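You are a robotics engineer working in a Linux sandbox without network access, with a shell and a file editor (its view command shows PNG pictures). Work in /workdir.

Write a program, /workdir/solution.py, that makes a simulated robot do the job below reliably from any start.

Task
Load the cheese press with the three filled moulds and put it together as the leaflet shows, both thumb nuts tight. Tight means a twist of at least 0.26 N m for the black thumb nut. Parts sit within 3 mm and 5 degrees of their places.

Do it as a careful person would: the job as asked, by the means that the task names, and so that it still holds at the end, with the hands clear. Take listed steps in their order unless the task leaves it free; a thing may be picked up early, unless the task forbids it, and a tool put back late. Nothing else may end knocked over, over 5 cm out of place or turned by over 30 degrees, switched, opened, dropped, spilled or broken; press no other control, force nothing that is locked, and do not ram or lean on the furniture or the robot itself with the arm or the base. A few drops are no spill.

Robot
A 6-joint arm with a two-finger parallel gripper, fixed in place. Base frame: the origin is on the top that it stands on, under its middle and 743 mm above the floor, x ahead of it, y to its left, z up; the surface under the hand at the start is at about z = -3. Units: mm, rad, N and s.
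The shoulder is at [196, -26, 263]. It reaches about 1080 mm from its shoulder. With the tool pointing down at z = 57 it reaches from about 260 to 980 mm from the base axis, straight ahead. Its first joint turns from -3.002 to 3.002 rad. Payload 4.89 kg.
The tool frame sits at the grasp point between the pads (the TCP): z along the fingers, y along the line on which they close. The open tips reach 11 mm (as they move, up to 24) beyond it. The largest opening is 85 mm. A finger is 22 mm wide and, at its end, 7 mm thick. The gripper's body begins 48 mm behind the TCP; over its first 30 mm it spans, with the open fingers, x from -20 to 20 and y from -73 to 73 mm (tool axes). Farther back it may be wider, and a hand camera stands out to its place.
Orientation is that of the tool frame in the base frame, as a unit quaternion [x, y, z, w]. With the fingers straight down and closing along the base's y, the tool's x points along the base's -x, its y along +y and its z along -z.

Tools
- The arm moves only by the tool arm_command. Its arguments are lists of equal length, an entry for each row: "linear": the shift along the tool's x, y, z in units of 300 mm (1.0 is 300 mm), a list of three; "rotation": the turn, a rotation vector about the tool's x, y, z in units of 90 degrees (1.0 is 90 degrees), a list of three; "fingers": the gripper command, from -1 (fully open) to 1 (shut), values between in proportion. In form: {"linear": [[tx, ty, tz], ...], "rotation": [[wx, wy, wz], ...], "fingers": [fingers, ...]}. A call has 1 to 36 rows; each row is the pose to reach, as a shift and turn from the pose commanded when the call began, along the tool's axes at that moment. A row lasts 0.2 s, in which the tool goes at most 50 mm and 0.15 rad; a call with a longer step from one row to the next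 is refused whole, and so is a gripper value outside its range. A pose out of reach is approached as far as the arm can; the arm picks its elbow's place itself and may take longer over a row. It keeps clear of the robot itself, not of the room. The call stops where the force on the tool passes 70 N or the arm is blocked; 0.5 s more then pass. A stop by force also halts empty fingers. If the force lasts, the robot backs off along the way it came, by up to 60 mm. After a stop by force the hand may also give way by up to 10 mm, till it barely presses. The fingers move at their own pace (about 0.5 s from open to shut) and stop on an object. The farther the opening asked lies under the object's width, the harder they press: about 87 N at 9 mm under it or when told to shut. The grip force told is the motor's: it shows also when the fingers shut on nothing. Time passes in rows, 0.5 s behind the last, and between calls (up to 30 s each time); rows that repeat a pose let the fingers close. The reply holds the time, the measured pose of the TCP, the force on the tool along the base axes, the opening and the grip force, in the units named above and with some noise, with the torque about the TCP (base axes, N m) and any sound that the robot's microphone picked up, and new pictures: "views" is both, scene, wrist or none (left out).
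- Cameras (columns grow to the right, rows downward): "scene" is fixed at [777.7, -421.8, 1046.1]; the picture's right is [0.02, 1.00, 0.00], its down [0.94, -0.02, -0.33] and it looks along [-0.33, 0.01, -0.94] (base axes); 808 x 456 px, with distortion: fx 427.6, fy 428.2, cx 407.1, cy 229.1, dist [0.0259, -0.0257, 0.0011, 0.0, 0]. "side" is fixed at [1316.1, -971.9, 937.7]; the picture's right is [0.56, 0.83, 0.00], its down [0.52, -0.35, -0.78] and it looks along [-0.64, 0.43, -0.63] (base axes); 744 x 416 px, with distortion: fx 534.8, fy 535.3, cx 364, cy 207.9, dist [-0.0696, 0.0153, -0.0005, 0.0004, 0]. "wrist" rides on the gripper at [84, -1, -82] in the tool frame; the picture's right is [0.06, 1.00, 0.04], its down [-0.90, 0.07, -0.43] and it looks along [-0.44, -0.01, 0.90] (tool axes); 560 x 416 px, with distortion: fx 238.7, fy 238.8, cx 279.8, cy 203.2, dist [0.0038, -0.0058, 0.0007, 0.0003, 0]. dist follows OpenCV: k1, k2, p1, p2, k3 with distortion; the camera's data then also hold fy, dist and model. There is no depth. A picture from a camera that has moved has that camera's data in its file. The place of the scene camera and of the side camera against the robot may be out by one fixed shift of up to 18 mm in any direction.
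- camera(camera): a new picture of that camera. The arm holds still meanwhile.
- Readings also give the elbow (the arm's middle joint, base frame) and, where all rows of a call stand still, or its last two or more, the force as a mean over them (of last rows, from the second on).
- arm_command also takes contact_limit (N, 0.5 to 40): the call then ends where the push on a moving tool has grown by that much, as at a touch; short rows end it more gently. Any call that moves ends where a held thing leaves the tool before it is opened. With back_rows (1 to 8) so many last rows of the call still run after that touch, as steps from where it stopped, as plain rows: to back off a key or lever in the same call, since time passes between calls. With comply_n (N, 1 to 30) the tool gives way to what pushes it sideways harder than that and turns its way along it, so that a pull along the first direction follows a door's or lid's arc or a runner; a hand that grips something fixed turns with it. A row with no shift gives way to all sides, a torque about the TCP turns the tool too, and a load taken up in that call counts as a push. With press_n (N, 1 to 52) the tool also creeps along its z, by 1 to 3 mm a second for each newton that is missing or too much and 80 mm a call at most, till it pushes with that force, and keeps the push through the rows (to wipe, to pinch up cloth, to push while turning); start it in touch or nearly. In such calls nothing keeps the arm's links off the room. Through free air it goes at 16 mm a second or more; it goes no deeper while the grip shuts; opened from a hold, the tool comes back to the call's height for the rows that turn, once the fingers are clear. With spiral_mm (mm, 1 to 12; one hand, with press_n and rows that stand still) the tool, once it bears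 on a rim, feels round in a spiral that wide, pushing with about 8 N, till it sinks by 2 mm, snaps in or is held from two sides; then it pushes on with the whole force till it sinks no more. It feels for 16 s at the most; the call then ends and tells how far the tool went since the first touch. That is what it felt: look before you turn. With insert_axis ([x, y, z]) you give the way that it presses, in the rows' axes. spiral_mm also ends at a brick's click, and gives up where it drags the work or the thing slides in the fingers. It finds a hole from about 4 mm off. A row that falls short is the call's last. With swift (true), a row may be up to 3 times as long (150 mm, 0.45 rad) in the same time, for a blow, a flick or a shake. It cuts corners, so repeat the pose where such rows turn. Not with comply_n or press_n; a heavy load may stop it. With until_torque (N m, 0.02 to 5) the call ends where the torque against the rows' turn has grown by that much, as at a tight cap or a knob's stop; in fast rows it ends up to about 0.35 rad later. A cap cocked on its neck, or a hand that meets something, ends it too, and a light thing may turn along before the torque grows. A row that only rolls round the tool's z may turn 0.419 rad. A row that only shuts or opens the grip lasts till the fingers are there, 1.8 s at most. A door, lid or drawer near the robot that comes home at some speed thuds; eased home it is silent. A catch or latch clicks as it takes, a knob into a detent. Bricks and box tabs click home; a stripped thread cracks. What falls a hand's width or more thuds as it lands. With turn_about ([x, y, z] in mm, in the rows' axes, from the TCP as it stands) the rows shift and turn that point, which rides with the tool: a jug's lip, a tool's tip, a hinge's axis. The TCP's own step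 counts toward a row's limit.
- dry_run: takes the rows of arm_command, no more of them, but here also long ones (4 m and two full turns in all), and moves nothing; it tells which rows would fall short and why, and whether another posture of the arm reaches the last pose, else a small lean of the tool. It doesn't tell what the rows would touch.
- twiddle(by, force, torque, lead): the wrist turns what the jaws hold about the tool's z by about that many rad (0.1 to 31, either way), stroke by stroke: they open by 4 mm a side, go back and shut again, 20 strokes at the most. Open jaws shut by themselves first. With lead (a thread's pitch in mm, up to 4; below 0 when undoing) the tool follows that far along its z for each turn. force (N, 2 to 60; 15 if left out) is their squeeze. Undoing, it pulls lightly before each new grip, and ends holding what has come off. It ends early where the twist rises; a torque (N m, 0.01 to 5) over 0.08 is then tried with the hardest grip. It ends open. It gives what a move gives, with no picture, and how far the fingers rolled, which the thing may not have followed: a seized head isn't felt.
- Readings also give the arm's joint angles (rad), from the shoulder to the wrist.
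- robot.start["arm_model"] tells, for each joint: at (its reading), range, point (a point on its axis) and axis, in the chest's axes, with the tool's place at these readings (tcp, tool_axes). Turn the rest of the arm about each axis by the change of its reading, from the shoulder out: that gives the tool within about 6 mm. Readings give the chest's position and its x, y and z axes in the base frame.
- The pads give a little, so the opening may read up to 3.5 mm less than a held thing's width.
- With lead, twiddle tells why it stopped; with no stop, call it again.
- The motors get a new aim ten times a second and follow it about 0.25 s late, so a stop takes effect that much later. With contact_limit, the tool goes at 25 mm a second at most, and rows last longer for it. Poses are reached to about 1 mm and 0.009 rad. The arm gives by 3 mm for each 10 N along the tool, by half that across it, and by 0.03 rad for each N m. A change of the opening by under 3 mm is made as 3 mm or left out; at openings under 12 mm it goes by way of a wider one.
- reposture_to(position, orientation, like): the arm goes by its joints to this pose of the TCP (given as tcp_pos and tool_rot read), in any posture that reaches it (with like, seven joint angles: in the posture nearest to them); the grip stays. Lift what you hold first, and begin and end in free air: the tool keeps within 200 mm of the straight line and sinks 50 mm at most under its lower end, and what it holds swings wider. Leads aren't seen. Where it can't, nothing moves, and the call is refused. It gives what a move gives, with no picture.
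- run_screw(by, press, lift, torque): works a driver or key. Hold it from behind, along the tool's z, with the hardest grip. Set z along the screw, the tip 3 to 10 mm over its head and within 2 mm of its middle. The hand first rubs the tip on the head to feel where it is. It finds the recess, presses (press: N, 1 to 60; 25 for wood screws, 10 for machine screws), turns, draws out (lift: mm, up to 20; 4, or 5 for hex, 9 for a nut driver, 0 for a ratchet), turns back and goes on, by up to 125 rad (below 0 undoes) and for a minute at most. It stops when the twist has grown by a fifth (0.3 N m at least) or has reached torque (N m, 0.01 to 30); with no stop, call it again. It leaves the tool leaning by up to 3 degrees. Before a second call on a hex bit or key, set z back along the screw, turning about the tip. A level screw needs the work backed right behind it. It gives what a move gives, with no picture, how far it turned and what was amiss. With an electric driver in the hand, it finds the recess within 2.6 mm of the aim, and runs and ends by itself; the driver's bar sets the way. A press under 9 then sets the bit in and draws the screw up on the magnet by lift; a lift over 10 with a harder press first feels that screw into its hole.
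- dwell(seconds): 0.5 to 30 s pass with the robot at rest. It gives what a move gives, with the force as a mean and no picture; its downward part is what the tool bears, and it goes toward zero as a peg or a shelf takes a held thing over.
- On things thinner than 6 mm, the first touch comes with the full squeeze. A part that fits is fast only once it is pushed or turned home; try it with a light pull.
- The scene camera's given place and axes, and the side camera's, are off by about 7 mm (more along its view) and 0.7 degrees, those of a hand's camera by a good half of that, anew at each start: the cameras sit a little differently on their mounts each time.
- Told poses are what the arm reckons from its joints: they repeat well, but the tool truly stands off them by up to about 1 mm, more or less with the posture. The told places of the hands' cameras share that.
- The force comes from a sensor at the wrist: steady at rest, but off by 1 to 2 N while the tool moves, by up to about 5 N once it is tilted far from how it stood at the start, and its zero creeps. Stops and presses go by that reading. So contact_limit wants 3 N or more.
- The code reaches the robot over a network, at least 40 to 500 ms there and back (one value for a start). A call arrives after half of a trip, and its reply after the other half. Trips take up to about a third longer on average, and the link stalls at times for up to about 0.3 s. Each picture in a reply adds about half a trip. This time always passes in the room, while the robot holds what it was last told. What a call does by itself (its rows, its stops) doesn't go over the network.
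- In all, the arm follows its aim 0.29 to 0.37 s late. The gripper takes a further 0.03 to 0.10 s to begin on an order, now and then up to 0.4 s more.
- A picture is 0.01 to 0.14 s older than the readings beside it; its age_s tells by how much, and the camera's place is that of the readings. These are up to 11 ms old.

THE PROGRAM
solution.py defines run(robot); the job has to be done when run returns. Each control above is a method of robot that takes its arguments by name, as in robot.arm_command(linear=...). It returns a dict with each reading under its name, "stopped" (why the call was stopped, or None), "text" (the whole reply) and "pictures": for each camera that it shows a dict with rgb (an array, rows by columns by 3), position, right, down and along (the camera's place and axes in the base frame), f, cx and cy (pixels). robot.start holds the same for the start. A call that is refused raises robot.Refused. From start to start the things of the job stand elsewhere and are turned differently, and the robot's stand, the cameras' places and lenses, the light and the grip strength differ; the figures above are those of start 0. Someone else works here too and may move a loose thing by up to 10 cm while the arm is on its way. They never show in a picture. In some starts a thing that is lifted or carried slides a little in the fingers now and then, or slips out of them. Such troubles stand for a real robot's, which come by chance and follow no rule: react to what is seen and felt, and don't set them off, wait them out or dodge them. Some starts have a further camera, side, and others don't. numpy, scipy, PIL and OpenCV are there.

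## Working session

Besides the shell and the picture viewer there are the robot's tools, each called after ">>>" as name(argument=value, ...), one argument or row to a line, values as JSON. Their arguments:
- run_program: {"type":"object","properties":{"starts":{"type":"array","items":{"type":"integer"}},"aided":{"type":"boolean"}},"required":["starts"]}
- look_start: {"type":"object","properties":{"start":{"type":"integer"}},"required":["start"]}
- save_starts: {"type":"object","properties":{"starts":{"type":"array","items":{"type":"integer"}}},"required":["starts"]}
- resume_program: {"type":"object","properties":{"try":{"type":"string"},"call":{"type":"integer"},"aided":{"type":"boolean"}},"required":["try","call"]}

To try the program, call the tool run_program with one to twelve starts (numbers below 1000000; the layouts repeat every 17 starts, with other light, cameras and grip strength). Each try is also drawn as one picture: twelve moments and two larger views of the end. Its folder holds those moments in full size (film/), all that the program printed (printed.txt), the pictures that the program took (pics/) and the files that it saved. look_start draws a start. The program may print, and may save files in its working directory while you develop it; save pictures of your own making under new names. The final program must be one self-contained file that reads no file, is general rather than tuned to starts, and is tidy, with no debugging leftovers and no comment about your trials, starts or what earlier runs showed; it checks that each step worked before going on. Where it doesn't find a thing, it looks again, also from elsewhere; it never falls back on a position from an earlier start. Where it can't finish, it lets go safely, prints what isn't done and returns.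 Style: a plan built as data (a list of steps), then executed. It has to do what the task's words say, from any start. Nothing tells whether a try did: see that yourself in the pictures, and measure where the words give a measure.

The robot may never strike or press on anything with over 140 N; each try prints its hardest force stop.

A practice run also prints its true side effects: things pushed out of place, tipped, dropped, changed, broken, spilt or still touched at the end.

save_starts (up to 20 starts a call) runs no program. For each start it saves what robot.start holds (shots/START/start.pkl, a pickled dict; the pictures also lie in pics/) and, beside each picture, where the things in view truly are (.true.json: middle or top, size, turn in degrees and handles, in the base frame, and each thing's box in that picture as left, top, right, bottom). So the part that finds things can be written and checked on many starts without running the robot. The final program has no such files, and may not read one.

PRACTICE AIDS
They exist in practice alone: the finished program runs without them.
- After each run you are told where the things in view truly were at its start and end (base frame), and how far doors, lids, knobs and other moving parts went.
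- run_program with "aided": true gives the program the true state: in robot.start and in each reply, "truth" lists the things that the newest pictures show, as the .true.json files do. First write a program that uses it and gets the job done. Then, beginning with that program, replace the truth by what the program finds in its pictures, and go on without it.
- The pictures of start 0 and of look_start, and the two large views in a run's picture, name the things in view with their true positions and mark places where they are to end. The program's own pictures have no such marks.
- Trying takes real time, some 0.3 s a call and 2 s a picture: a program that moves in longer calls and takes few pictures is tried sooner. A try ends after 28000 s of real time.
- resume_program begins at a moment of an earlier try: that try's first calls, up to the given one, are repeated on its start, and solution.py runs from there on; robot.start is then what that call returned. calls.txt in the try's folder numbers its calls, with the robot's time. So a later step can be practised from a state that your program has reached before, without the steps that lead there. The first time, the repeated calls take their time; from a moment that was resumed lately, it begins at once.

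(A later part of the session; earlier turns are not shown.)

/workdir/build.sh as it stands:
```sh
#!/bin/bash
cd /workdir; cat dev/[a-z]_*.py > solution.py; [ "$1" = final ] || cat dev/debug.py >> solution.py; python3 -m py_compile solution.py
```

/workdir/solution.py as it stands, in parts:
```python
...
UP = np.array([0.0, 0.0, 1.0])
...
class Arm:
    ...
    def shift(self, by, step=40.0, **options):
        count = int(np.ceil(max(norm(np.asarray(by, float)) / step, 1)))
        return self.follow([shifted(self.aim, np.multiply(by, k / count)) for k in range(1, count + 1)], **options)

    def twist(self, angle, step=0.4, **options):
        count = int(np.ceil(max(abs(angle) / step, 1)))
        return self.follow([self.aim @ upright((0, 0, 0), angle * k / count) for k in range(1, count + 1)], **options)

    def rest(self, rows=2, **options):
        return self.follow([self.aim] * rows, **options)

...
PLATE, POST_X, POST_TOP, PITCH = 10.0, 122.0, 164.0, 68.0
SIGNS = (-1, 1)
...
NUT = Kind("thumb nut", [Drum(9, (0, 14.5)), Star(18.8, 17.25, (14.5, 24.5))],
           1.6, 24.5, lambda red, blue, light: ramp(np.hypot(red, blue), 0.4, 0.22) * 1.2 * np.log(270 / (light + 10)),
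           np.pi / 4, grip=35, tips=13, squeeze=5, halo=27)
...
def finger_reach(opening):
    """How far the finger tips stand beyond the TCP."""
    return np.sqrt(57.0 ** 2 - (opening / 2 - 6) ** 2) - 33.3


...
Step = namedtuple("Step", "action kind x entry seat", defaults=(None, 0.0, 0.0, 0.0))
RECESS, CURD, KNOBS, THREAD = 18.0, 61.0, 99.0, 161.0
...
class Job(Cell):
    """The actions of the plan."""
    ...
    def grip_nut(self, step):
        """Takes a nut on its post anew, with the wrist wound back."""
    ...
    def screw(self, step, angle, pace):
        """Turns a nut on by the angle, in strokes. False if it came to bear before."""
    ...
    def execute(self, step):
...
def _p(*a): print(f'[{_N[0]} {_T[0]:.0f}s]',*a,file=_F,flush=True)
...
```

```bash
cd /workdir; for r in 010 011 012 013 014; do echo == $r; ls runs/${r}_start3 | tr '\n' ' '; cat runs/${r}_start3/dbg.txt runs/${r}_start3/printed.txt 2>/dev/null | wc -l; done; cat dev/exp_head.py; tail -32 runs/014_start3/dbg.txt | sed -E 's/stopped in row/row/; s/ +\. //; s/roll //; s/, /,/g' | cut -c1-130; grep -hE " o 3[0-9.]+ [5-9][0-9]" runs/01[0-3]_start3/dbg.txt | sed -E 's/stopped in row/row/; s/ +\. //; s/roll //; s/, /,/g' | cut -c1-140 | tail -30
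```

```text
== 010
calls.txt dbg.txt film film.png pics printed.txt solution.py 64
== 011
calls.txt dbg.txt film film.png pics printed.txt solution.py 160
== 012
calls.txt dbg.txt film film.png pics printed.txt solution.py 125
== 013
calls.txt dbg.txt film film.png pics printed.txt solution.py 55
== 014
calls.txt dbg.txt film film.png pics printed.txt solution.py 33
import time
np.set_printoptions(suppress=True, linewidth=200, precision=2)
F=open('dbg.txt','w')
def P(*a): print(*a,file=F,flush=True)
class Spy:
    def __init__(s,r): s.r=r; s.start=r.start
    def __getattr__(s,n):
        def call(**k):
            t=time.time(); r=getattr(s.r,n)(**k)
            if n!='camera':
                known=('time','tcp_pos','tool_rot','wrist_force','moment','opening','gripper_force','joint','elbow','chest','stopped')
                extra=[l[:90] for l in r['text'].split('\n') if not l.startswith(known)]
                P(f"{r['time']:.0f} ({time.time()-t:.0f})",n if n!='arm_command' else len(k['linear']),{a:b for a,b in k.items() if a not in('linear','rotation','fingers')} or '',r['tcp_pos'],'roll',r['joint angles'][6],'F',r['wrist_force'],'M',r['moment'],'o',r['opening'],r['gripper_force'],('STOP '+str(r['stopped'])[:110]) if r['stopped'] else '',extra or '')
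            return r
        return call
def truth(robot,names=('nut','bar','base','spring')):
    r=robot.camera(camera='scene')
    P('   ',[(t['name'].split()[-1],t['centre'],t['yaw'],t['tilt']) for t in r['truth'] if any(n in t['name'] for n in names)])
    [('base',[525.0,-297.0,87.0],-53.0,0),('bar',[525.0,-297.0,114.0],-53.0,0),('bar',[524.0,-296.0,160.0],-53.0,0),('spring',[603
{'name': 'black thumb nut','centre': [863.0,-114.0,21.0],'size': [39.0,39.0,28.0],'yaw': -121.0,'tilt': 0,'foot_top_z': [7.0,35.0]
    [('base',[525.0,-296.0,87.0],-53.0,0),('bar',[526.0,-295.0,114.0],-53.0,0),('bar',[526.0,-295.0,160.0],-53.0,0),('spring',[604
start 771.6 2.831 g 0.1 base [([525.0,-295.0],-53.0)] nuts [(178.0,-97.0),(178.0,91.0)] [140.0,140.0,114.0,160.0,85.0,85.0,85.0,50
   M [0.01 0.05 0.03 0.04 0.04] [-0.04 -0.02  0.04]
0 791.6 -1.257 g 51.2 base [([525.0,-295.0],-53.0)] nuts [(178.0,177.0),(178.0,91.0)] [140.0,140.0,114.0,160.0,85.0,85.0,85.0,50.0
   M [0.04 0.04 0.07 0.04 0.06] [0.1  0.02 0.06]
0 799.6 0.246 g 50.9 base [([525.0,-295.0],-53.0)] nuts [(177.0,91.0),(178.0,91.0)] [140.0,140.0,114.0,160.0,85.0,85.0,85.0,50.0,5
   M [0.05 0.05 0.03 0.05 0.04] [ 0.06 -0.09  0.04]
0 807.2 1.745 g 50.7 base [([525.0,-295.0],-53.0)] nuts [(177.0,5.0),(178.0,91.0)] [139.0,141.0,114.0,160.0,85.0,85.0,85.0,50.0,50
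start 809.0 1.745 g 0.1 base [([525.0,-295.0],-53.0)] nuts [(177.0,5.0),(178.0,91.0)] [139.0,141.0,114.0,160.0,85.0,85.0,85.0,50.0
   M [0.01 0.05 0.04 0.05 0.05] [-0.16 -0.19  0.05]
1 827.3 -1.192 g 51.6 base [([525.0,-295.0],-53.0)] nuts [(177.0,5.0),(178.0,5.0)] [139.0,140.0,114.0,160.0,85.0,85.0,85.0,50.0,50
   M [0.09 0.12 0.11 0.19 0.17] [-0.48  0.15  0.17]
1 835.0 0.305 g 50.3 base [([525.0,-295.0],-53.0)] nuts [(177.0,5.0),(178.0,-81.0)] [140.0,140.0,114.0,160.0,85.0,85.0,85.0,50.0,5
   M [0.22 0.23 0.21 0.31 0.85] [0.98 0.77 0.85]
1 843.6 1.785 g 50.1 base [([524.0,-294.0],-54.0)] nuts [(177.0,4.0),(177.0,-164.0)] [140.0,140.0,114.0,160.0,85.0,85.0,85.0,50.0,
start 846.5 1.808 g 0.0 base [([523.0,-292.0],-54.0)] nuts [(177.0,4.0),(177.0,-164.0)] [140.0,140.0,114.0,160.0,85.0,85.0,85.0,50
   M [0.81 0.91] [-0.31 -0.49  0.91]
0 860.4 -2.182 g 50.1 base [([522.0,-293.0],-54.0)] nuts [(177.0,-27.0),(177.0,-165.0)] [140.0,140.0,114.0,160.0,85.0,85.0,85.0,50
start 862.5 -2.168 g 0.0 base [([520.0,-293.0],-55.0)] nuts [(177.0,-28.0),(177.0,-165.0)] [140.0,140.0,114.0,160.0,85.0,85.0,85.0
   M [1.3] [ 0.08 -0.16  1.3 ]
1 868.8 -2.429 g 42.9 base [([520.0,-293.0],-55.0)] nuts [(177.0,-28.0),(177.0,-165.0)] [140.0,140.0,114.0,160.0,85.0,85.0,85.0,50
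start 871.3 -2.424 g 0.2 base [([520.0,-293.0],-55.0)] nuts [(177.0,-28.0),(177.0,-165.0)] [140.0,140.0,114.0,160.0,85.0,85.0,85.0
590 (4) 3 {'press_n': 3} [603.5,-401.7,204.2] -1.433 F [-1.3,1.2,4.9] M [0.13,0.03,0.03] o 38.4 50.1  ['mean force: [-1.22,1.23,3.13]']
```

```bash
cd /workdir; sed -E 's/stopped in row/row/; s/ +\. //; s/roll //; s/, /,/g; s/\.0//g' runs/013_start3/dbg.txt | tail -50 | cut -c1-100 | head -50; sed -n '/^def run/,$p' runs/013_start3/solution.py | tail -42
```

```text
1 866.5 2.473 M [ 04 -05  01] F [-0.2 -0.1  0.4] g 0.2 base [([525,-297],-54)] nuts [(179,-143),(21,
1 868.6 2.721 M [ 08 -08  01] F [-0.7 -0.2  0.3] g 0 base [([525,-297],-54)] nuts [(179,-143),(21,-3
1 878 -2.33 M [ 09 -0.11  02] F [-0.6 -0.4  0.1] g 0.1 base [([525,-297],-54)] nuts [(179,-143),(21,
1 880.1 -277 M [ 08 -07  01] F [-0.5 -0.4  0.8] g 0 base [([525,-297],-54)] nuts [(179,-143),(21,-39
1 882.2 -1.824 M [ 01 -04  0.  ] F [-0.3  0.2 -0.4] g 0.1 base [([525,-297],-54)] nuts [(179,-143),(
1 884.2 -1.576 M [ 04 -0.12 -03] F [-0.9  0.2  0.5] g 0.1 base [([525,-297],-54)] nuts [(179,-143),(
1 886.3 -1.33 M [ 03 -07  01] F [-0.4  0.  -0.1] g 0 base [([525,-297],-54)] nuts [(179,-143),(21,-3
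1 888.3 -175 M [-02 -05 -01] F [-0.3  0.3  0.6] g 0.1 base [([525,-297],-54)] nuts [(179,-143),(21,-
1 890.3 -0.826 M [ 05 -07  01] F [-0.2  0.   0.5] g 0.2 base [([525,-297],-54)] nuts [(179,-143),(21
1 892.4 -0.578 M [ 02 -0.14  01] F [-0.8  0.1  0.6] g 0.1 base [([525,-297],-54)] nuts [(179,-143),(
1 894.6 -0.328 M [ 05 -02  01] F [0.1 0.  0.6] g 0.1 base [([525,-297],-54)] nuts [(179,-143),(21,-3
1 896.7 -077 M [-04 -0.15 -01] F [-1.   0.5  0.3] g 0 base [([525,-297],-54)] nuts [(179,-143),(21,-
1 898.8 0.175 M [ 06 -08 -01] F [-0.4 -0.1  0.2] g 0.1 base [([525,-297],-54)] nuts [(179,-143),(21,
1 900.9 0.421 M [05 02 0.  ] F [ 0.1 -0.1  0.1] g 0.1 base [([525,-297],-54)] nuts [(179,-143),(21,-
1 902.9 0.672 M [-06 -0.13  01] F [-0.7  0.6  0.1] g 0 base [([525,-297],-54)] nuts [(179,-143),(21,
1 905 0.922 M [ 02 -07 -02] F [-0.5  0.1  0.1] g 0 base [([525,-297],-54)] nuts [(179,-143),(21,-39)
1 907.1 1.175 M [ 02 -08 -01] F [-0.4  0.   0.5] g 0.1 base [([525,-297],-54)] nuts [(179,-143),(21,
1 909.1 1.421 M [ 01 -07  01] F [-0.2  0.2  0.3] g 0.3 base [([525,-297],-54)] nuts [(179,-143),(21,
1 911.2 1.676 M [-05 -07 -01] F [-0.4  0.7  0.1] g 0.2 base [([525,-297],-54)] nuts [(179,-143),(21,
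1 913.2 1.922 M [ 01 -02 -02] F [-0.1  0.2  1.3] g 0.2 base [([525,-297],-54)] nuts [(179,-143),(21,
1 915.3 2.173 M [ 06 -01 -01] F [-0.1 -0.1  0.4] g 0.2 base [([525,-297],-54)] nuts [(179,-143),(21,
1 917.3 2.424 M [ 06 -02  01] F [ 0.  -0.1  0.9] g 0.1 base [([525,-297],-54)] nuts [(179,-143),(21,
start 927.8 -2.702 M [-08 -0.29 -01] F [26 0.27 0.93] g 33.3 base [([524,-297],-54)] nuts [(179,-143
2 929.8 -2.454 M [ 04 -0.37  04] F [ 3.6 -0.1  0.4] g 33.7 base [([524,-297],-54)] nuts [(179,-157),
2 931.9 -2.201 M [-0.12 -0.28  03] F [ 3.2 -0.3  1. ] g 33.8 base [([524,-297],-54)] nuts [(179,-172
2 934 -1.951 M [-0.2  -0.68  02] F [2.8 0.1 0.6] g 33.8 base [([524,-297],-54)] nuts [(179,174),(21,
2 936 -1.702 M [-0.34 -0.45  02] F [ 3.9 -0.5  0.6] g 33.3 base [([524,-297],-54)] nuts [(179,160),(
2 938.1 -1.449 M [-0.64 -0.62  05] F [3.2 1.  0.6] g 33.3 base [([524,-297],-54)] nuts [(179,145),(2
2 940.1 -1.199 M [-0.61 -0.29  06] F [ 4.5  0.8 -0.2] g 33.3 base [([524,-297],-54)] nuts [(179,131)
2 942.3 -0.951 M [-0.76 -0.32  03] F [5.  1.7 0.6] g 34 base [([524,-297],-54)] nuts [(179,117),(21,
2 944.4 -0.696 M [-0.77 -03  05] F [5.6 2.  0.3] g 33.5 base [([524,-297],-54)] nuts [(179,102),(21,
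2 946.5 -0.443 M [-0.74 -03  04] F [5.  2.3 1.3] g 33.5 base [([524,-297],-54)] nuts [(179,88),(21,-
2 948.5 -0.199 M [-0.63  0.21  05] F [5.8 2.2 0.6] g 33.8 base [([524,-297],-54)] nuts [(179,74),(21
2 950.6 058 M [-0.37  0.41  06] F [ 6.9  0.5 -0.1] g 33.4 base [([524,-297],-54)] nuts [(179,59),(21
2 952.7 0.302 M [-0.33  0.49  02] F [ 7.9 -0.1  0.3] g 33.5 base [([524,-297],-54)] nuts [(179,45),(
2 954.7 0.557 M [-0.19  0.63  04] F [8.5 0.  0.3] g 33.4 base [([524,-298],-54)] nuts [(179,31),(21,
2 956.8 0.801 M [-09  0.59  05] F [ 7.7 -1.2  0.5] g 33.1 base [([524,-298],-54)] nuts [(178,17),(21
2 958.8 151 M [0.3  0.54 03] F [ 6.3 -3.6  0.1] g 33.2 base [([524,-298],-54)] nuts [(178,2),(21,-39
2 961 1.302 M [0.32 0.57 01] F [ 6.5 -4.3  0.5] g 33.8 base [([524,-298],-54)] nuts [(178,-12),(21,-
2 963 1.545 M [0.44 0.37 04] F [ 5.6 -4.2  0.2] g 33.7 base [([524,-298],-54)] nuts [(178,-26),(21,-
2 965.1 1.798 M [0.46 0.38 01] F [ 5.6 -4.6  0.3] g 33.8 base [([524,-298],-54)] nuts [(178,-41),(21
2 967.3 242 M [ 0.48 -01  04] F [ 4.2 -4.2  0.5] g 33.4 base [([524,-298],-54)] nuts [(178,-55),(21,
2 969.4 2.293 M [ 0.6  -09  05] F [ 4.5 -4.6  0.7] g 34.2 base [([524,-298],-54)] nuts [(178,-69),(2
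2 971.4 2.539 M [ 0.65 -0.31  02] F [ 4.  -4.3  0.8] g 34 base [([524,-298],-54)] nuts [(178,-83),(2
2 981.3 -2.503 M [03 0.   05] F [2.  2.3 3.5] g 23.4 base [([524,-298],-54)] nuts [(178,-98),(21,-39
2 983.4 -2.255 M [-01 -07  05] F [2.5 1.8 0.9] g 23.5 base [([524,-298],-54)] nuts [(178,-112),(21,-
2 985.4 -204 M [ 0.13 -05  0.  ] F [2.9 1.  1.3] g 23.5 base [([524,-298],-54)] nuts [(178,-126),(21
2 987.4 -1.751 M [05 01 06] F [ 5.6 -1.2  0.3] g 23.2 base [([524,-298],-54)] nuts [(178,-141),(21,-
2 989.5 -1.501 M [0.11 03 04] F [ 5.8 -1.6  0.8] g 22.9 base [([524,-298],-54)] nuts [(178,-155),(21
end 992.8 -1.501 M [ 04 -05 -02] F [-0.2 -0.1  0.3] g 0 base [([524,-298],-54)] nuts [(178,-155),(21
def run(robot):
    raw=robot; arm=Arm(raw); arm.fingers=1-34/42.5
    def st(tag):
        r=raw.camera(camera='scene')['truth']
        g=lambda n:[t for t in r if n in t['name']]
        P(tag,arm.reply['time'],'roll',arm.roll,'M',arm.moment,'F',arm.force,'g',arm.reply['gripper_force'],'base',[(t['centre'][:2],t['yaw']) for t in g('base')],'nuts',[(t['centre'][2],t['yaw']) for t in g('nut')],[t['centre'][2] for t in g('spring')+g('bar')+g('follower')+g('mould')],arm.reply.get('heard',''))
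        return g('base')[0]['yaw']
    for nut in (1,2):
        y0=st('start')
        for k in range(26):
            if arm.roll>2.5:
                arm.rest(1,opening=48); arm.twist(-5.3); arm.shift(-1*UP); arm.rest(1,opening=34)
            arm.twist(0.25,0.07)
            if abs(st(nut)-y0)>3: break
        arm.rest(1,opening=50); one=arm.aim
        if nut==1:
            t=min((t for t in raw.camera(camera='scene')['truth'] if 'nut' in t['name']),key=lambda t:t['centre'][0])
            two=shifted(one,np.r_[t['centre'][:2],196.3]-one[:3,3])
            assert arm.move(shifted(one,50*UP),shifted(two,50*UP),two)
            arm.twist(-2.7-arm.roll); arm.rest(1,opening=34)
    arm.shift(60*UP); st('end')
```

```bash
cd /workdir; for r in 008 009 010 011 012; do echo == $r; cat runs/${r}_start3/dbg.txt | grep -E "( g | o 3[0-9.]+ )([6-9][0-9]|1[0-9][0-9])" | sed -E 's/stopped in row/row/; s/ +\. //; s/roll //; s/, /,/g' | cut -c1-150 | head -14; done
```

```text
== 008
[219 382s]3  [698.7,-115.4,40.7] F [0.1,0.0,0.3] M [0.03,0.0,0.02] o 31.9 81.1  ['mean force: [0.05,-0.17,0.89]']
[221 384s]6  [699.0,-115.7,105.6] F [-0.3,0.2,-1.5] M [0.03,-0.06,0.01] o 31.9 80.9  
[223 388s]15  [519.3,-288.5,222.5] F [-0.2,-0.1,-0.9] M [0.06,-0.03,0.04] o 31.9 80.7  ['mean force: [-0.56,-0.4,-1.0]']
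[225 390s]4  [518.6,-288.7,203.6] F [-0.5,-0.4,-0.8] M [0.1,-0.11,0.0] o 31.9 80.8  
[226 392s]2  [517.7,-287.8,202.2] F [0.0,-0.1,-0.8] M [0.05,-0.02,0.01] o 31.9 80.7  
[227 393s]2  [518.9,-288.8,202.9] F [-0.3,-0.2,-0.9] M [0.07,-0.03,0.02] o 31.9 80.5  
[228 394s]2  [518.8,-288.7,203.9] F [-0.5,-0.7,-0.7] M [0.15,-0.07,0.03] o 31.9 80.9  
[229 395s]2  [518.2,-288.0,202.8] F [-0.6,-0.6,-0.7] M [0.14,-0.1,0.01] o 31.9 80.6  
[230 398s]11 {'contact_limit': 5} [518.9,-288.4,192.1] F [0.1,-0.2,-0.5] M [0.1,-0.01,0.01] o 31.9 80.8  
[231 403s]20 {'contact_limit': 10} [518.6,-288.2,134.0] F [-0.4,0.1,-0.3] M [0.04,-0.07,0.01] o 31.9 81.1  
[232 406s]18 {'contact_limit': 5} [518.7,-288.3,129.8] F [-0.3,-0.9,1.0] M [0.24,0.02,0.02] o 31.9 80.8 STOP row 8: the force on the tool changed by a
[233 407s]2  [518.7,-288.3,129.9] F [-0.5,-0.7,0.7] M [0.22,0.0,0.02] o 31.9 80.7  ['mean force: [-0.41,-0.83,0.84]']
== 009
== 010
== 011
== 012
```

```bash
cd /workdir; for r in 010 011 012; do echo == $r; sed -E 's/stopped in row/row/; s/ +\. //; s/roll //; s/, /,/g' runs/${r}_start3/dbg.txt | grep -vE "^ +\[" | tail -22 | cut -c1-135; done
```

```text
== 010
671 (13) 14 {'press_n': 3,'until_torque': 0.12} [603.9,-402.0,193.4] 2.852 F [-0.9,-0.1,0.9] M [-0.02,-0.09,0.01] o 38.4 26.8  
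672 (3) 2  [603.9,-402.0,193.4] 2.85 F [-0.4,-0.3,1.0] M [0.0,-0.04,-0.03] o 38.4 26.1  ['mean force: [-0.58,-0.25,0.92]']
674 (2) 1  [603.9,-402.0,193.3] 2.85 F [-0.3,0.3,0.9] M [-0.01,-0.07,-0.01] o 48.5 0.0  ['mean force: [-0.28,0.21,0.91]']
677 (2) 14  [604.1,-401.9,193.0] -2.651 F [-0.4,-0.1,0.1] M [0.06,-0.08,0.0] o 48.5 0.1  
678 (2) 1  [603.6,-402.1,193.4] -2.649 F [-2.7,-2.3,0.5] M [0.03,-0.01,0.0] o 38.4 33.2  ['mean force: [-1.87,-1.12,0.77]']
683 (18) 14 {'press_n': 3,'until_torque': 0.12} [603.7,-402.0,192.2] 2.852 F [-0.4,-0.1,0.1] M [0.04,0.01,0.06] o 38.4 33.7  
685 (4) 2  [603.7,-402.0,192.2] 2.852 F [-0.2,-0.1,0.1] M [0.03,0.02,0.0] o 38.4 32.9  ['mean force: [-0.31,-0.08,0.04]']
687 (3) 1  [603.7,-401.9,192.2] 2.852 F [0.3,0.2,0.1] M [0.03,0.03,0.0] o 48.5 0.1  ['mean force: [0.0,0.12,-0.02]']
690 (2) 14  [603.9,-401.9,191.9] -2.649 F [0.2,-0.2,0.5] M [0.06,-0.01,0.01] o 48.5 0.0  
692 (2) 1  [603.5,-402.1,192.2] -2.648 F [-2.5,-0.9,1.0] M [0.03,0.0,-0.01] o 38.4 26.5  ['mean force: [-1.78,-0.64,0.85]']
698 (22) 14 {'press_n': 3,'until_torque': 0.12} [603.7,-402.0,191.1] 2.62 F [-1.8,1.4,1.3] M [-0.02,-0.03,-0.04] o 37.9 22.7 STOP row 1
699 (5) 2  [603.7,-402.0,191.1] 2.62 F [-2.3,1.5,0.7] M [-0.02,-0.09,0.02] o 37.9 22.8  ['mean force: [-2.01,1.48,0.77]']
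701 (6) 2  [603.7,-402.0,191.1] 2.663 F [-0.6,0.6,0.3] M [-0.02,-0.06,0.06] o 37.9 22.5  
702 (5) 2  [603.7,-402.0,191.1] 2.663 F [-0.3,0.1,0.6] M [0.03,-0.04,0.05] o 37.9 22.6  ['mean force: [-0.37,0.04,0.31]']
703 (5) 2  [603.6,-402.0,191.0] 2.698 F [-0.3,-0.5,0.4] M [0.13,-0.02,0.02] o 37.9 22.4  
705 (5) 2  [603.6,-402.0,191.0] 2.698 F [-0.2,-0.5,0.5] M [0.12,-0.03,0.02] o 37.9 22.4  ['mean force: [-0.31,-0.37,0.41]']
706 (5) 2  [603.6,-402.0,191.0] 2.742 F [-0.1,-0.6,0.4] M [0.11,-0.04,0.04] o 37.9 23.0  
707 (4) 2  [603.6,-402.0,191.0] 2.742 F [-0.1,-0.3,0.3] M [0.06,-0.02,0.03] o 37.9 23.2  ['mean force: [-0.13,-0.32,0.47]']
708 (4) 2  [603.6,-402.0,191.0] 2.784 F [-0.3,-0.3,0.6] M [0.08,-0.04,0.06] o 37.9 23.1  
710 (4) 2  [603.6,-402.0,191.0] 2.784 F [-0.2,-0.2,0.7] M [0.05,-0.03,0.04] o 37.9 23.3  ['mean force: [-0.23,-0.14,0.59]']
711 (4) 2  [603.7,-402.0,191.0] 2.794 F [-0.4,-0.6,0.2] M [0.04,-0.02,1.01] o 37.9 23.1  
712 (5) 2  [603.7,-402.0,191.0] 2.796 F [-0.2,-0.5,0.0] M [0.01,-0.02,0.98] o 37.9 22.3  ['mean force: [-0.34,-0.6,0.06]']
== 011
974 (7) 36 {'until_torque': 0.3,'press_n': 2} [603.5,-400.8,150.3] 1.648 F [0.0,-0.3,1.1] M [0.08,0.0,-0.01] o 33.6 0.0  ['stops so far
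979 (4) 20 {'until_torque': 0.3,'press_n': 2} [604.1,-399.8,156.3] 2.857 F [-0.4,-0.4,0.9] M [0.11,-0.1,0.0] o 33.6 0.1  ['stops so far
980 (1) 1  [604.1,-399.8,156.3] 2.857 F [-0.5,-0.2,0.6] M [0.09,-0.1,0.01] o 48.5 0.0  ['mean force: [-0.58,-0.28,0.77]','stops so far:
984 (3) 14  [604.1,-400.0,156.2] -2.642 F [-0.4,0.3,0.4] M [-0.01,-0.09,0.0] o 48.7 0.1  ['stops so far: 1,the hardest at 84 N']
985 (1) 1  [604.1,-400.1,156.2] -2.639 F [-0.5,0.5,0.4] M [-0.04,-0.09,-0.01] o 33.6 0.4  ['mean force: [-0.45,0.47,0.49]','stops so fa
993 (7) 36 {'until_torque': 0.3,'press_n': 2} [604.5,-400.7,141.9] -0.492 F [0.0,0.3,0.7] M [-0.02,-0.01,0.02] o 33.6 0.0  ['stops so f
1001 (7) 36 {'until_torque': 0.3,'press_n': 2} [603.7,-399.2,140.4] 1.658 F [-0.4,-0.2,1.0] M [0.06,-0.08,0.01] o 33.6 0.0  ['stops so 
1006 (4) 20 {'until_torque': 0.3,'press_n': 2} [604.2,-399.6,140.0] 2.847 F [-0.3,-0.1,0.7] M [0.04,-0.04,-0.01] o 33.6 0.0  ['stops so
1008 (1) 1  [604.3,-399.7,140.1] 2.847 F [-0.3,-0.1,0.8] M [0.05,-0.03,0.02] o 48.7 0.1  ['mean force: [-0.23,-0.06,0.77]','stops so fa
1012 (3) 14  [604.5,-399.8,140.3] -2.651 F [-0.4,-0.2,1.2] M [0.06,-0.06,0.01] o 48.7 0.0  ['stops so far: 1,the hardest at 84 N']
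1013 (1) 1  [604.6,-399.9,140.4] -2.653 F [-0.2,0.0,1.2] M [0.03,-0.04,0.0] o 33.6 0.1  ['mean force: [-0.41,-0.19,1.22]','stops so far
1021 (6) 36 {'until_torque': 0.3,'press_n': 2} [604.5,-399.6,127.3] -0.499 F [-0.4,0.0,1.0] M [0.06,-0.08,-0.01] o 33.6 0.1  ['stops so
1029 (7) 36 {'until_torque': 0.3,'press_n': 2} [603.9,-399.0,120.7] 1.663 F [-0.1,0.1,0.7] M [0.03,-0.01,0.01] o 33.6 0.0  ['stops so f
1034 (4) 20 {'until_torque': 0.3,'press_n': 2} [604.7,-399.6,130.0] 2.855 F [0.1,0.2,0.8] M [0.0,0.0,0.01] o 33.6 0.0  ['stops so far: 
1036 (1) 1  [604.8,-399.6,129.9] 2.862 F [0.1,-0.1,0.9] M [0.04,0.04,-0.01] o 33.6 0.0  ['stops so far: 1,the hardest at 84 N']
1037 (1) 1  [604.8,-399.6,129.9] 2.871 F [-0.1,-0.1,0.9] M [0.05,0.0,0.02] o 33.6 0.4  ['stops so far: 1,the hardest at 84 N']
1038 (1) 1  [604.8,-399.6,129.8] 2.88 F [-0.1,-0.2,0.8] M [0.08,0.0,0.02] o 33.6 0.0  ['stops so far: 1,the hardest at 84 N']
1039 (1) 1  [604.8,-399.6,129.8] 2.889 F [0.0,-0.1,1.0] M [0.06,0.0,0.02] o 33.6 0.1  ['stops so far: 1,the hardest at 84 N']
1040 (1) 1  [604.8,-399.5,129.8] 2.897 F [-0.2,0.0,0.9] M [0.03,-0.02,0.02] o 33.6 0.0  ['stops so far: 1,the hardest at 84 N']
1041 (1) 1  [604.7,-399.5,129.7] 2.913 F [-0.5,0.2,0.9] M [0.01,-0.08,0.01] o 33.6 0.3  ['stops so far: 1,the hardest at 84 N']
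1043 (1) 1  [604.7,-399.5,130.7] 2.913 F [-0.8,0.3,0.8] M [-0.02,-0.11,0.0] o 50.4 0.3  ['mean force: [-0.6,0.26,0.8]','stops so far: 1
1044 (1) 2  [605.3,-399.9,190.7] 2.913 F [-0.3,0.0,0.4] M [0.02,-0.06,-0.02] o 50.4 0.0  ['stops so far: 1,the hardest at 84 N']
== 012
803 (2) 1  [445.1,-191.6,196.4] -2.213 F [0.2,0.1,0.3] M [0.0,0.01,-0.01] o 50.4 0.1  ['mean force: [0.01,0.2,0.31]']
811 (4) 36  [590.8,-384.5,248.3] 2.438 F [-0.5,0.0,0.1] M [0.0,-0.1,0.01] o 50.4 0.0  
813 (1) 6  [603.8,-401.1,197.9] 2.85 F [0.5,0.1,1.0] M [0.03,0.05,0.0] o 50.4 0.0  
815 (1) 1  [603.9,-401.2,197.9] 2.85 F [0.6,0.1,0.9] M [0.02,0.07,0.02] o 47.3 0.0  ['mean force: [0.45,0.06,1.11]']
818 (2) 14  [604.0,-401.1,197.9] -2.653 F [0.1,0.1,0.0] M [0.0,-0.02,0.01] o 47.3 0.0  
820 (2) 1  [602.5,-401.6,198.5] -2.651 F [-4.0,-0.7,1.7] M [-0.02,0.07,0.01] o 38.4 29.7  ['mean force: [-3.06,-0.53,1.22]']
821 (2) 1  [602.5,-401.6,198.5] -2.651 F [-5.2,1.0,3.4] M [0.02,0.11,0.0] o 38.4 29.4  
830 (27) 36 {'until_torque': 0.3} [602.8,-401.1,197.7] 0.881 F [-3.9,1.4,2.6] M [0.03,0.29,0.16] o 38.4 29.0  
835 (17) 20 {'until_torque': 0.3} [602.8,-401.6,197.3] 2.84 F [-6.4,-0.3,1.0] M [-0.05,-0.04,0.24] o 38.4 28.1  
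837 (4) 1  [603.3,-401.4,197.2] 2.843 F [-0.1,0.2,1.1] M [0.01,-0.02,0.01] o 48.5 0.3  ['mean force: [0.09,0.27,0.77]']
841 (2) 14  [603.5,-401.1,196.6] -2.649 F [-0.7,0.0,0.9] M [0.02,-0.09,0.01] o 48.5 0.1  
842 (3) 1  [603.2,-401.2,196.9] -2.648 F [-1.3,-0.1,0.9] M [0.39,-0.64,-0.07] o 38.4 33.5  ['mean force: [-1.51,-0.28,1.12]']
843 (3) 1  [603.2,-401.2,196.9] -2.648 F [-5.0,-1.4,3.4] M [0.32,-0.48,-0.09] o 38.4 33.4  
850 (23) 36 {'until_torque': 0.3} [602.7,-401.0,196.6] -1.257 F [1.0,-1.4,0.9] M [0.67,0.41,-0.31] o 38.4 33.2 STOP row 16: the torque 
851 (4) 1  [602.6,-401.0,196.5] -1.267 F [2.2,-4.1,0.9] M [0.49,0.09,0.05] o 38.4 32.9  
852 (4) 1  [602.6,-401.0,196.5] -1.262 F [-0.2,-0.9,0.6] M [-0.56,-0.53,0.05] o 38.4 32.8  
854 (4) 1  [602.6,-400.9,196.4] -1.248 F [0.4,-0.1,0.4] M [-0.2,0.0,0.27] o 38.4 32.7  
854 (4) 1  [602.7,-400.9,196.4] -1.234 F [-1.2,2.6,0.1] M [-0.56,-0.17,0.24] o 38.4 32.8  
856 (4) 1  [602.6,-401.0,196.4] -1.227 F [-2.2,2.0,0.0] M [-0.8,-0.41,0.15] o 38.4 32.6  
857 (3) 1  [602.6,-400.9,196.3] -1.22 F [-1.5,2.6,2.5] M [0.26,0.33,0.27] o 38.4 33.6  
859 (4) 1  [602.6,-400.9,196.3] -1.216 F [-0.1,0.0,0.7] M [0.03,0.0,0.0] o 50.4 0.1  ['mean force: [-0.27,0.03,0.18]']
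860 (1) 2  [602.4,-400.6,256.2] -1.208 F [-0.2,-0.2,-0.5] M [0.05,-0.04,0.01] o 50.4 0.0  
```

```bash
cd /workdir; ls start0 start0/pics shots/15 shots/15/pics; python3 - <<'E'
import json
d=json.load(open('/workdir/shots/15/pics/000_scene.true.json'))
for u in d: print(u)
E
head -30 runs/010_start3/dbg.txt | sed -E 's/stopped in row/row/; s/ +\. //; s/roll //; s/, /,/g' | grep -E "^ +\[|until" | cut -c1-330; grep -E "^ +\[" runs/010_start3/dbg.txt | tail -2 | cut -c1-400
```

```text
shots/15:
pics
start.pkl

shots/15/pics:
000_scene.json
000_scene.png
000_scene.true.json
000_side.json
000_side.png
000_side.true.json
000_wrist.json
000_wrist.png
000_wrist.true.json

start0:
pics

start0/pics:
000_scene.json
000_scene.png
000_side.json
000_side.png
000_wrist.json
000_wrist.png
time_s
things
    [('base',[525.0,-297.0,87.0],-54.0,0),('bar',[525.0,-297.0,114.0],-53.0,0),('bar',[524.0,-296.0,160.0],-54.0,0),('spring',[603.0,-402.0,140.0],162.0,0),('spring',[448.0,-192.0,140.0],125.0,0),('nut',[602.0,-402.0,186.0],-124.0,0),('nut',[863.0,-114.0,21.0],-121.0,0)]
594 (12) 11 {'press_n': 3,'until_torque': 0.12} [602.8,-401.9,203.1] 2.857 F [-5.2,0.5,4.7] M [0.09,0.35,0.07] o 38.4 48.7  
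    [('base',[525.0,-297.0,87.0],-54.0,0),('bar',[525.0,-297.0,114.0],-53.0,0),('bar',[524.0,-296.0,160.0],-54.0,0),('spring',[603.0,-402.0,140.0],162.0,0),('spring',[448.0,-192.0,140.0],125.0,0),('nut',[602.0,-402.0,185.0],-10.0,0),('nut',[863.0,-114.0,21.0],-121.0,0)]
606 (15) 14 {'press_n': 3,'until_torque': 0.12} [603.3,-402.1,201.5] 2.857 F [-2.9,-2.4,0.7] M [0.03,-0.1,0.03] o 38.4 27.9  
    [('base',[525.0,-297.0,87.0],-54.0,0),('bar',[525.0,-297.0,114.0],-53.0,0),('bar',[524.0,-296.0,160.0],-53.0,0),('spring',[603.0,-402.0,140.0],162.0,0),('spring',[448.0,-192.0,140.0],125.0,0),('nut',[602.0,-402.0,184.0],35.0,0),('nut',[863.0,-114.0,21.0],-121.0,0)]
620 (17) 14 {'press_n': 3,'until_torque': 0.12} [603.9,-401.9,199.7] 2.855 F [-0.1,-0.2,2.7] M [0.02,-0.01,0.02] o 38.4 33.6  
    [('base',[525.0,-297.0,87.0],-53.0,0),('bar',[525.0,-296.0,114.0],-53.0,0),('bar',[525.0,-296.0,160.0],-53.0,0),('spring',[604.0,-402.0,140.0],162.0,0),('spring',[448.0,-192.0,140.0],125.0,0),('nut',[603.0,-402.0,183.0],81.0,0),('nut',[863.0,-114.0,21.0],-121.0,0)]
634 (17) 14 {'press_n': 3,'until_torque': 0.12} [603.5,-401.7,197.9] 2.852 F [-3.1,1.6,2.1] M [-0.15,0.11,0.03] o 38.4 33.3  
    [('base',[525.0,-297.0,87.0],-53.0,0),('bar',[525.0,-296.0,114.0],-53.0,0),('bar',[525.0,-296.0,160.0],-53.0,0),('spring',[604.0,-402.0,140.0],162.0,0),('spring',[448.0,-192.0,140.0],125.0,0),('nut',[603.0,-402.0,181.0],126.0,0),('nut',[863.0,-114.0,21.0],-121.0,0)]
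647 (10) 14 {'press_n': 3,'until_torque': 0.12} [603.7,-401.9,196.2] 2.857 F [-0.5,-0.7,0.8] M [0.09,-0.09,0.05] o 38.4 33.5  
    [('base',[525.0,-297.0,87.0],-53.0,0),('bar',[525.0,-296.0,114.0],-53.0,0),('bar',[525.0,-296.0,160.0],-53.0,0),('spring',[604.0,-402.0,140.0],162.0,0),('spring',[448.0,-192.0,140.0],125.0,0),('nut',[603.0,-402.0,180.0],171.0,0),('nut',[863.0,-114.0,21.0],-121.0,0)]
    [('base', [525.0, -297.0, 87.0], -53.0, 0), ('bar', [525.0, -297.0, 118.0], -53.0, 3), ('bar', [525.0, -297.0, 164.0], -53.0, 3), ('spring', [603.0, -402.0, 138.0], 162.0, 3), ('spring', [448.0, -192.0, 150.0], 125.0, 3), ('nut', [603.0, -402.0, 176.0], 17.0, 0), ('nut', [863.0, -114.0, 21.0], -121.0, 0)]
    [('base', [525.0, -297.0, 87.0], -53.0, 0), ('bar', [525.0, -297.0, 118.0], -53.0, 3), ('bar', [525.0, -297.0, 164.0], -53.0, 3), ('spring', [604.0, -402.0, 138.0], 162.0, 3), ('spring', [448.0, -192.0, 150.0], 125.0, 3), ('nut', [603.0, -402.0, 176.0], 7.0, 0), ('nut', [863.0, -114.0, 21.0], -121.0, 0)]
```

```bash
cd /workdir; python3 - <<'E'
import json,glob,numpy as np,collections
d=json.load(open('/workdir/shots/15/pics/000_scene.true.json'))['things']
seen=set()
for u in d:
    if u['name'] not in seen: print(u); seen.add(u['name'])
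R=collections.defaultdict(list)
for f in glob.glob('/workdir/shots/*/pics/000_scene.true.json'):
    d=json.load(open(f))['things']; b=[u for u in d if 'base' in u['name']]
    if not b: continue
    s=max(b[0]['size'])/290
    for u in d: R[u['name']].append((s,u['size'][2]))
for k,v in R.items():
    v=np.array(v); print(k,len(v),np.polyfit(v[:,0]-1,v[:,1],1).round(2),(v[:,1]/v[:,0]).mean().round(2),(v[:,1]/v[:,0]).std().round(2))
E
```

```text
{'name': 'cheese press base', 'centre': [538.0, -329.0, 79.0], 'size': [279.0, 106.0, 158.0], 'yaw': -167.0, 'tilt': 0, 'foot_top_z': [0.0, 158.0], 'box': [342, 148, 461, 269]}
{'name': 'filled cheese mould', 'centre': [436.0, -711.0, 33.0], 'size': [48.0, 48.0, 58.0], 'yaw': 1.0, 'tilt': 0, 'foot_top_z': [4.0, 62.0], 'box': [214, 246, 243, 274]}
{'name': 'blue follower', 'centre': [532.0, -682.0, 22.0], 'size': [41.0, 41.0, 37.0], 'yaw': 46.0, 'tilt': 0, 'foot_top_z': [4.0, 41.0], 'box': [254, 282, 274, 301]}
{'name': 'wooden press bar', 'centre': [522.0, -58.0, 25.0], 'size': [264.0, 29.0, 15.0], 'yaw': -7.0, 'tilt': 0, 'foot_top_z': [17.0, 33.0], 'box': [463, 94, 529, 194]}
{'name': 'steel top bar', 'centre': [522.0, 8.0, 20.0], 'size': [264.0, 21.0, 6.0], 'yaw': -2.0, 'tilt': 0, 'foot_top_z': [17.0, 23.0], 'box': [482, 85, 553, 177]}
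{'name': 'white drip block', 'centre': [508.0, -168.0, 15.0], 'size': [196.0, 58.0, 17.0], 'yaw': -5.0, 'tilt': 9, 'foot_top_z': [0.0, 30.0], 'box': [421, 124, 484, 206]}
{'name': 'red spring', 'centre': [398.0, 57.0, 23.0], 'size': [18.0, 18.0, 31.0], 'yaw': 119.0, 'tilt': 0, 'foot_top_z': [8.0, 38.0], 'box': [499, 73, 508, 87]}
{'name': 'black thumb nut', 'centre': [584.0, 68.0, 20.0], 'size': [35.0, 35.0, 25.0], 'yaw': -135.0, 'tilt': 0, 'foot_top_z': [8.0, 33.0], 'box': [546, 128, 563, 144]}
{'name': 'press parts board', 'centre': [523.0, -27.0, 10.0], 'size': [260.0, 279.0, 20.0], 'yaw': 92.0, 'tilt': 0, 'foot_top_z': [0.0, 20.0], 'box': [426, 70, 585, 216]}
cheese press base 59 [167.27 164.72] 164.7 0.36
filled cheese mould 177 [59.84 59.95] 59.95 0.25
blue follower 177 [38.76 37.84] 37.84 0.34
wooden press bar 59 [15.97 15.96] 15.96 0.22
steel top bar 59 [0. 6.] 6.05 0.3
white drip block 59 [15.97 17.96] 17.98 0.25
red spring 118 [30.51 31.91] 31.92 0.31
black thumb nut 118 [27.35 25.98] 25.97 0.26
steel curd tray 11 [ 3.4  12.12] 12.0 0.73
cheese press leaflet 40 [-37.51 255.89] 256.66 15.26
press parts board 34 [19.4  21.02] 21.04 0.29
```

View /workdir/start0/pics/000_side.png

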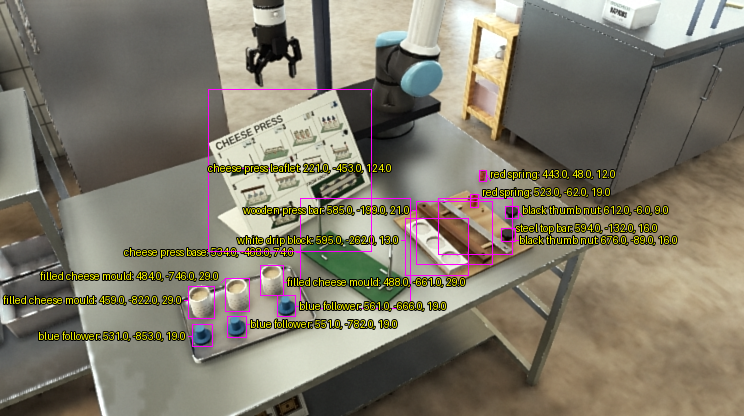

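```bash
cd /workdir; cat > dev/exp1.py <<'E'

def _truth(job,tag):
    r=job.robot.camera(camera='wrist').get('truth',[])
    _p('TRUTH',tag,[(t['name'].split()[-1],t['foot_top_z'],t['yaw'],t['tilt']) for t in r if any(n in t['name'] for n in ('nut','base'))],{k:round(float(v)/2/np.pi,2) for k,v in job.turned.items()})
def _run(robot):
    job=Job(robot); arm=job.arm
    job.check_hold=lambda view:True
    job.execute(Step('find_press')); job.execute(Step('find_parts'))
    for k in SIGNS:
        step=Step('fit',NUT,POST_X*k,POST_TOP+1,THREAD+1.5)
        job.execute(step); _truth(job,'on')
        for n in range(12):
            free=job.screw(step,5.6,0.4); _truth(job,'stroke')
            if not free: break
        job.grip_nut(step); arm.rest(1,opening=NUT.grip*job.base.scale-10)
        for n in range(25):
            arm.twist(0.03); job.turned[step.x]+=0.03
            if arm.moment[2]>0.3: break
        _truth(job,'stop')
        for n in range(6): arm.twist(-0.012)
        for n in range(4): arm.twist(-0.05)
        _truth(job,'undone')
        arm.rest(1,opening=60); arm.shift(30*UP); arm.rest(1,opening=12); arm.shift(-30*UP,step=1.0,contact_limit=4)
        _p('TOP',(arm.T[2,3]-finger_reach(arm.opening)-job.base.at[2])/job.base.scale,job.base.scale)
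        arm.shift(60*UP)
E
./build.sh; cat dev/exp1.py >> solution.py; python3 -m py_compile solution.py
```

```text
(no output)
```

>>> run_program(
  starts=[0,3,15],
  aided=true,
)

```text
start 0: the program ran to its end; ended at 353 s after 206 calls; force stops 0; side effects: none; picture: runs/016_start0/film.png
truly, at the start (base frame, mm): cheese press base middle [534.0, -468.0, 74.0], turned -167.0 degrees; filled cheese mould middle [459.0, -822.0, 29.0], turned -68.0 degrees; blue follower middle [531.0, -853.0, 19.0], turned 170.0 degrees; filled cheese mould middle [484.0, -746.0, 29.0], turned 70.0 degrees; blue follower middle [551.0, -782.0, 19.0], turned -124.0 degrees; filled cheese mould middle [488.0, -661.0, 29.0], turned 152.0 degrees; blue follower middle [561.0, -666.0, 19.0], turned 115.0 degrees; wooden press bar middle [585.0, -199.0, 21.0], turned 0.0 degrees; steel top bar middle [594.0, -132.0, 16.0], turned -179.0 degrees; white drip block middle [595.0, -262.0, 13.0], turned -4.0 degrees; red spring middle [443.0, 48.0, 12.0], turned 72.0 degrees; red spring middle [523.0, -62.0, 19.0], turned 76.0 degrees; black thumb nut middle [612.0, -6.0, 9.0], turned 19.0 degrees; black thumb nut middle [676.0, -89.0, 16.0], turned 25.0 degrees; cheese press leaflet middle [221.0, -453.0, 124.0], turned 100.0 degrees
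truly, at the end (base frame, mm): cheese press base middle [535.0, -469.0, 74.0], turned -170.0 degrees; filled cheese mould middle [459.0, -822.0, 29.0], turned -68.0 degrees; blue follower middle [531.0, -853.0, 19.0], turned 170.0 degrees; filled cheese mould middle [484.0, -746.0, 29.0], turned 70.0 degrees; blue follower middle [551.0, -782.0, 19.0], turned -124.0 degrees; filled cheese mould middle [488.0, -661.0, 29.0], turned 152.0 degrees; blue follower middle [561.0, -666.0, 19.0], turned 115.0 degrees; wooden press bar middle [585.0, -199.0, 21.0], turned 0.0 degrees; steel top bar middle [594.0, -132.0, 16.0], turned -179.0 degrees; white drip block middle [595.0, -262.0, 13.0], turned -4.0 degrees; red spring middle [443.0, 48.0, 12.0], turned 72.0 degrees; red spring middle [523.0, -62.0, 19.0], turned 76.0 degrees; black thumb nut middle [423.0, -489.0, 152.0], turned -31.0 degrees; black thumb nut middle [647.0, -450.0, 153.0], turned -111.0 degrees; press parts board middle [589.0, -166.0, 7.0], turned 86.0 degrees; steel curd tray middle [515.0, -743.0, 3.0], turned 81.0 degrees

start 3: the program ran to its end; ended at 415 s after 213 calls; force stops 0; side effects: none; picture: runs/016_start3/film.png
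truly, at the start (base frame, mm): cheese press base middle [524.0, -297.0, 87.0], turned -54.0 degrees; filled cheese mould middle [201.0, -513.0, 35.0], turned 161.0 degrees; blue follower middle [204.0, -577.0, 23.0], turned 73.0 degrees; filled cheese mould middle [275.0, -496.0, 35.0], turned 76.0 degrees; blue follower middle [295.0, -640.0, 19.0], turned -102.0 degrees; filled cheese mould middle [302.0, -392.0, 35.0], turned 28.0 degrees; blue follower middle [430.0, -517.0, 19.0], turned 59.0 degrees; wooden press bar middle [705.0, -123.0, 26.0], turned -50.0 degrees; steel top bar middle [756.0, -81.0, 21.0], turned -50.0 degrees; white drip block middle [643.0, -160.0, 17.0], turned -50.0 degrees; red spring middle [758.0, 175.0, 16.0], turned -145.0 degrees; red spring middle [856.0, -57.0, 24.0], turned 158.0 degrees; black thumb nut middle [718.0, 36.0, 21.0], turned -171.0 degrees; black thumb nut middle [862.0, -129.0, 21.0], turned -120.0 degrees; steel curd tray middle [267.0, -486.0, 4.0], turned 38.0 degrees; cheese press leaflet middle [395.0, -4.0, 122.0], turned 52.0 degrees
truly, at the end (base frame, mm): cheese press base middle [524.0, -299.0, 87.0], turned -53.0 degrees; filled cheese mould middle [201.0, -513.0, 35.0], turned 161.0 degrees; blue follower middle [204.0, -577.0, 23.0], turned 73.0 degrees; filled cheese mould middle [275.0, -496.0, 35.0], turned 76.0 degrees; blue follower middle [295.0, -640.0, 19.0], turned -102.0 degrees; filled cheese mould middle [302.0, -392.0, 35.0], turned 28.0 degrees; blue follower middle [430.0, -517.0, 19.0], turned 59.0 degrees; wooden press bar middle [705.0, -123.0, 26.0], turned -50.0 degrees; steel top bar middle [756.0, -81.0, 21.0], turned -50.0 degrees; white drip block middle [643.0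, -160.0, 17.0], turned -50.0 degrees; red spring middle [758.0, 175.0, 16.0], turned -145.0 degrees; red spring middle [856.0, -57.0, 24.0], turned 158.0 degrees; black thumb nut middle [446.0, -194.0, 178.0], turned -45.0 degrees; black thumb nut middle [602.0, -404.0, 177.0], turned 69.0 degrees; cheese press leaflet middle [395.0, -4.0, 122.0], turned 52.0 degrees; press parts board middle [723.0, -108.0, 10.0], turned 40.0 degrees

start 15: the program ran to its end; ended at 382 s after 200 calls; force stops 0; side effects: none; picture: runs/016_start15/film.png
truly, at the start (base frame, mm): cheese press base middle [538.0, -329.0, 79.0], turned -167.0 degrees; filled cheese mould middle [436.0, -711.0, 33.0], turned 1.0 degrees; blue follower middle [532.0, -682.0, 22.0], turned 46.0 degrees; filled cheese mould middle [497.0, -594.0, 33.0], turned -120.0 degrees; blue follower middle [669.0, -619.0, 18.0], turned -41.0 degrees; filled cheese mould middle [529.0, -535.0, 33.0], turned -126.0 degrees; blue follower middle [663.0, -538.0, 18.0], turned -24.0 degrees; wooden press bar middle [522.0, -58.0, 25.0], turned -7.0 degrees; steel top bar middle [522.0, 8.0, 20.0], turned -2.0 degrees; white drip block middle [508.0, -168.0, 15.0], turned -5.0 degrees; red spring middle [398.0, 57.0, 23.0], turned 119.0 degrees; red spring middle [654.0, 122.0, 15.0], turned -85.0 degrees; black thumb nut middle [584.0, 68.0, 20.0], turned -135.0 degrees; black thumb nut middle [633.0, 83.0, 20.0], turned -100.0 degrees; press parts board middle [523.0, -27.0, 10.0], turned 92.0 degrees
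truly, at the end (base frame, mm): cheese press base middle [535.0, -333.0, 79.0], turned -168.0 degrees; filled cheese mould middle [436.0, -711.0, 33.0], turned 1.0 degrees; blue follower middle [532.0, -682.0, 22.0], turned 46.0 degrees; filled cheese mould middle [497.0, -594.0, 33.0], turned -120.0 degrees; blue follower middle [669.0, -619.0, 18.0], turned -41.0 degrees; filled cheese mould middle [529.0, -535.0, 33.0], turned -126.0 degrees; blue follower middle [663.0, -538.0, 18.0], turned -24.0 degrees; wooden press bar middle [522.0, -58.0, 25.0], turned -7.0 degrees; steel top bar middle [522.0, 8.0, 20.0], turned -2.0 degrees; white drip block middle [508.0, -168.0, 15.0], turned -5.0 degrees; red spring middle [398.0, 57.0, 23.0], turned 119.0 degrees; red spring middle [654.0, 122.0, 15.0], turned -85.0 degrees; black thumb nut middle [421.0, -358.0, 160.0], turned -80.0 degrees; black thumb nut middle [650.0, -308.0, 160.0], turned -129.0 degrees; press parts board middle [523.0, -27.0, 10.0], turned 92.0 degrees; steel curd tray middle [495.0, -620.0, 6.0], turned 93.0 degrees
```

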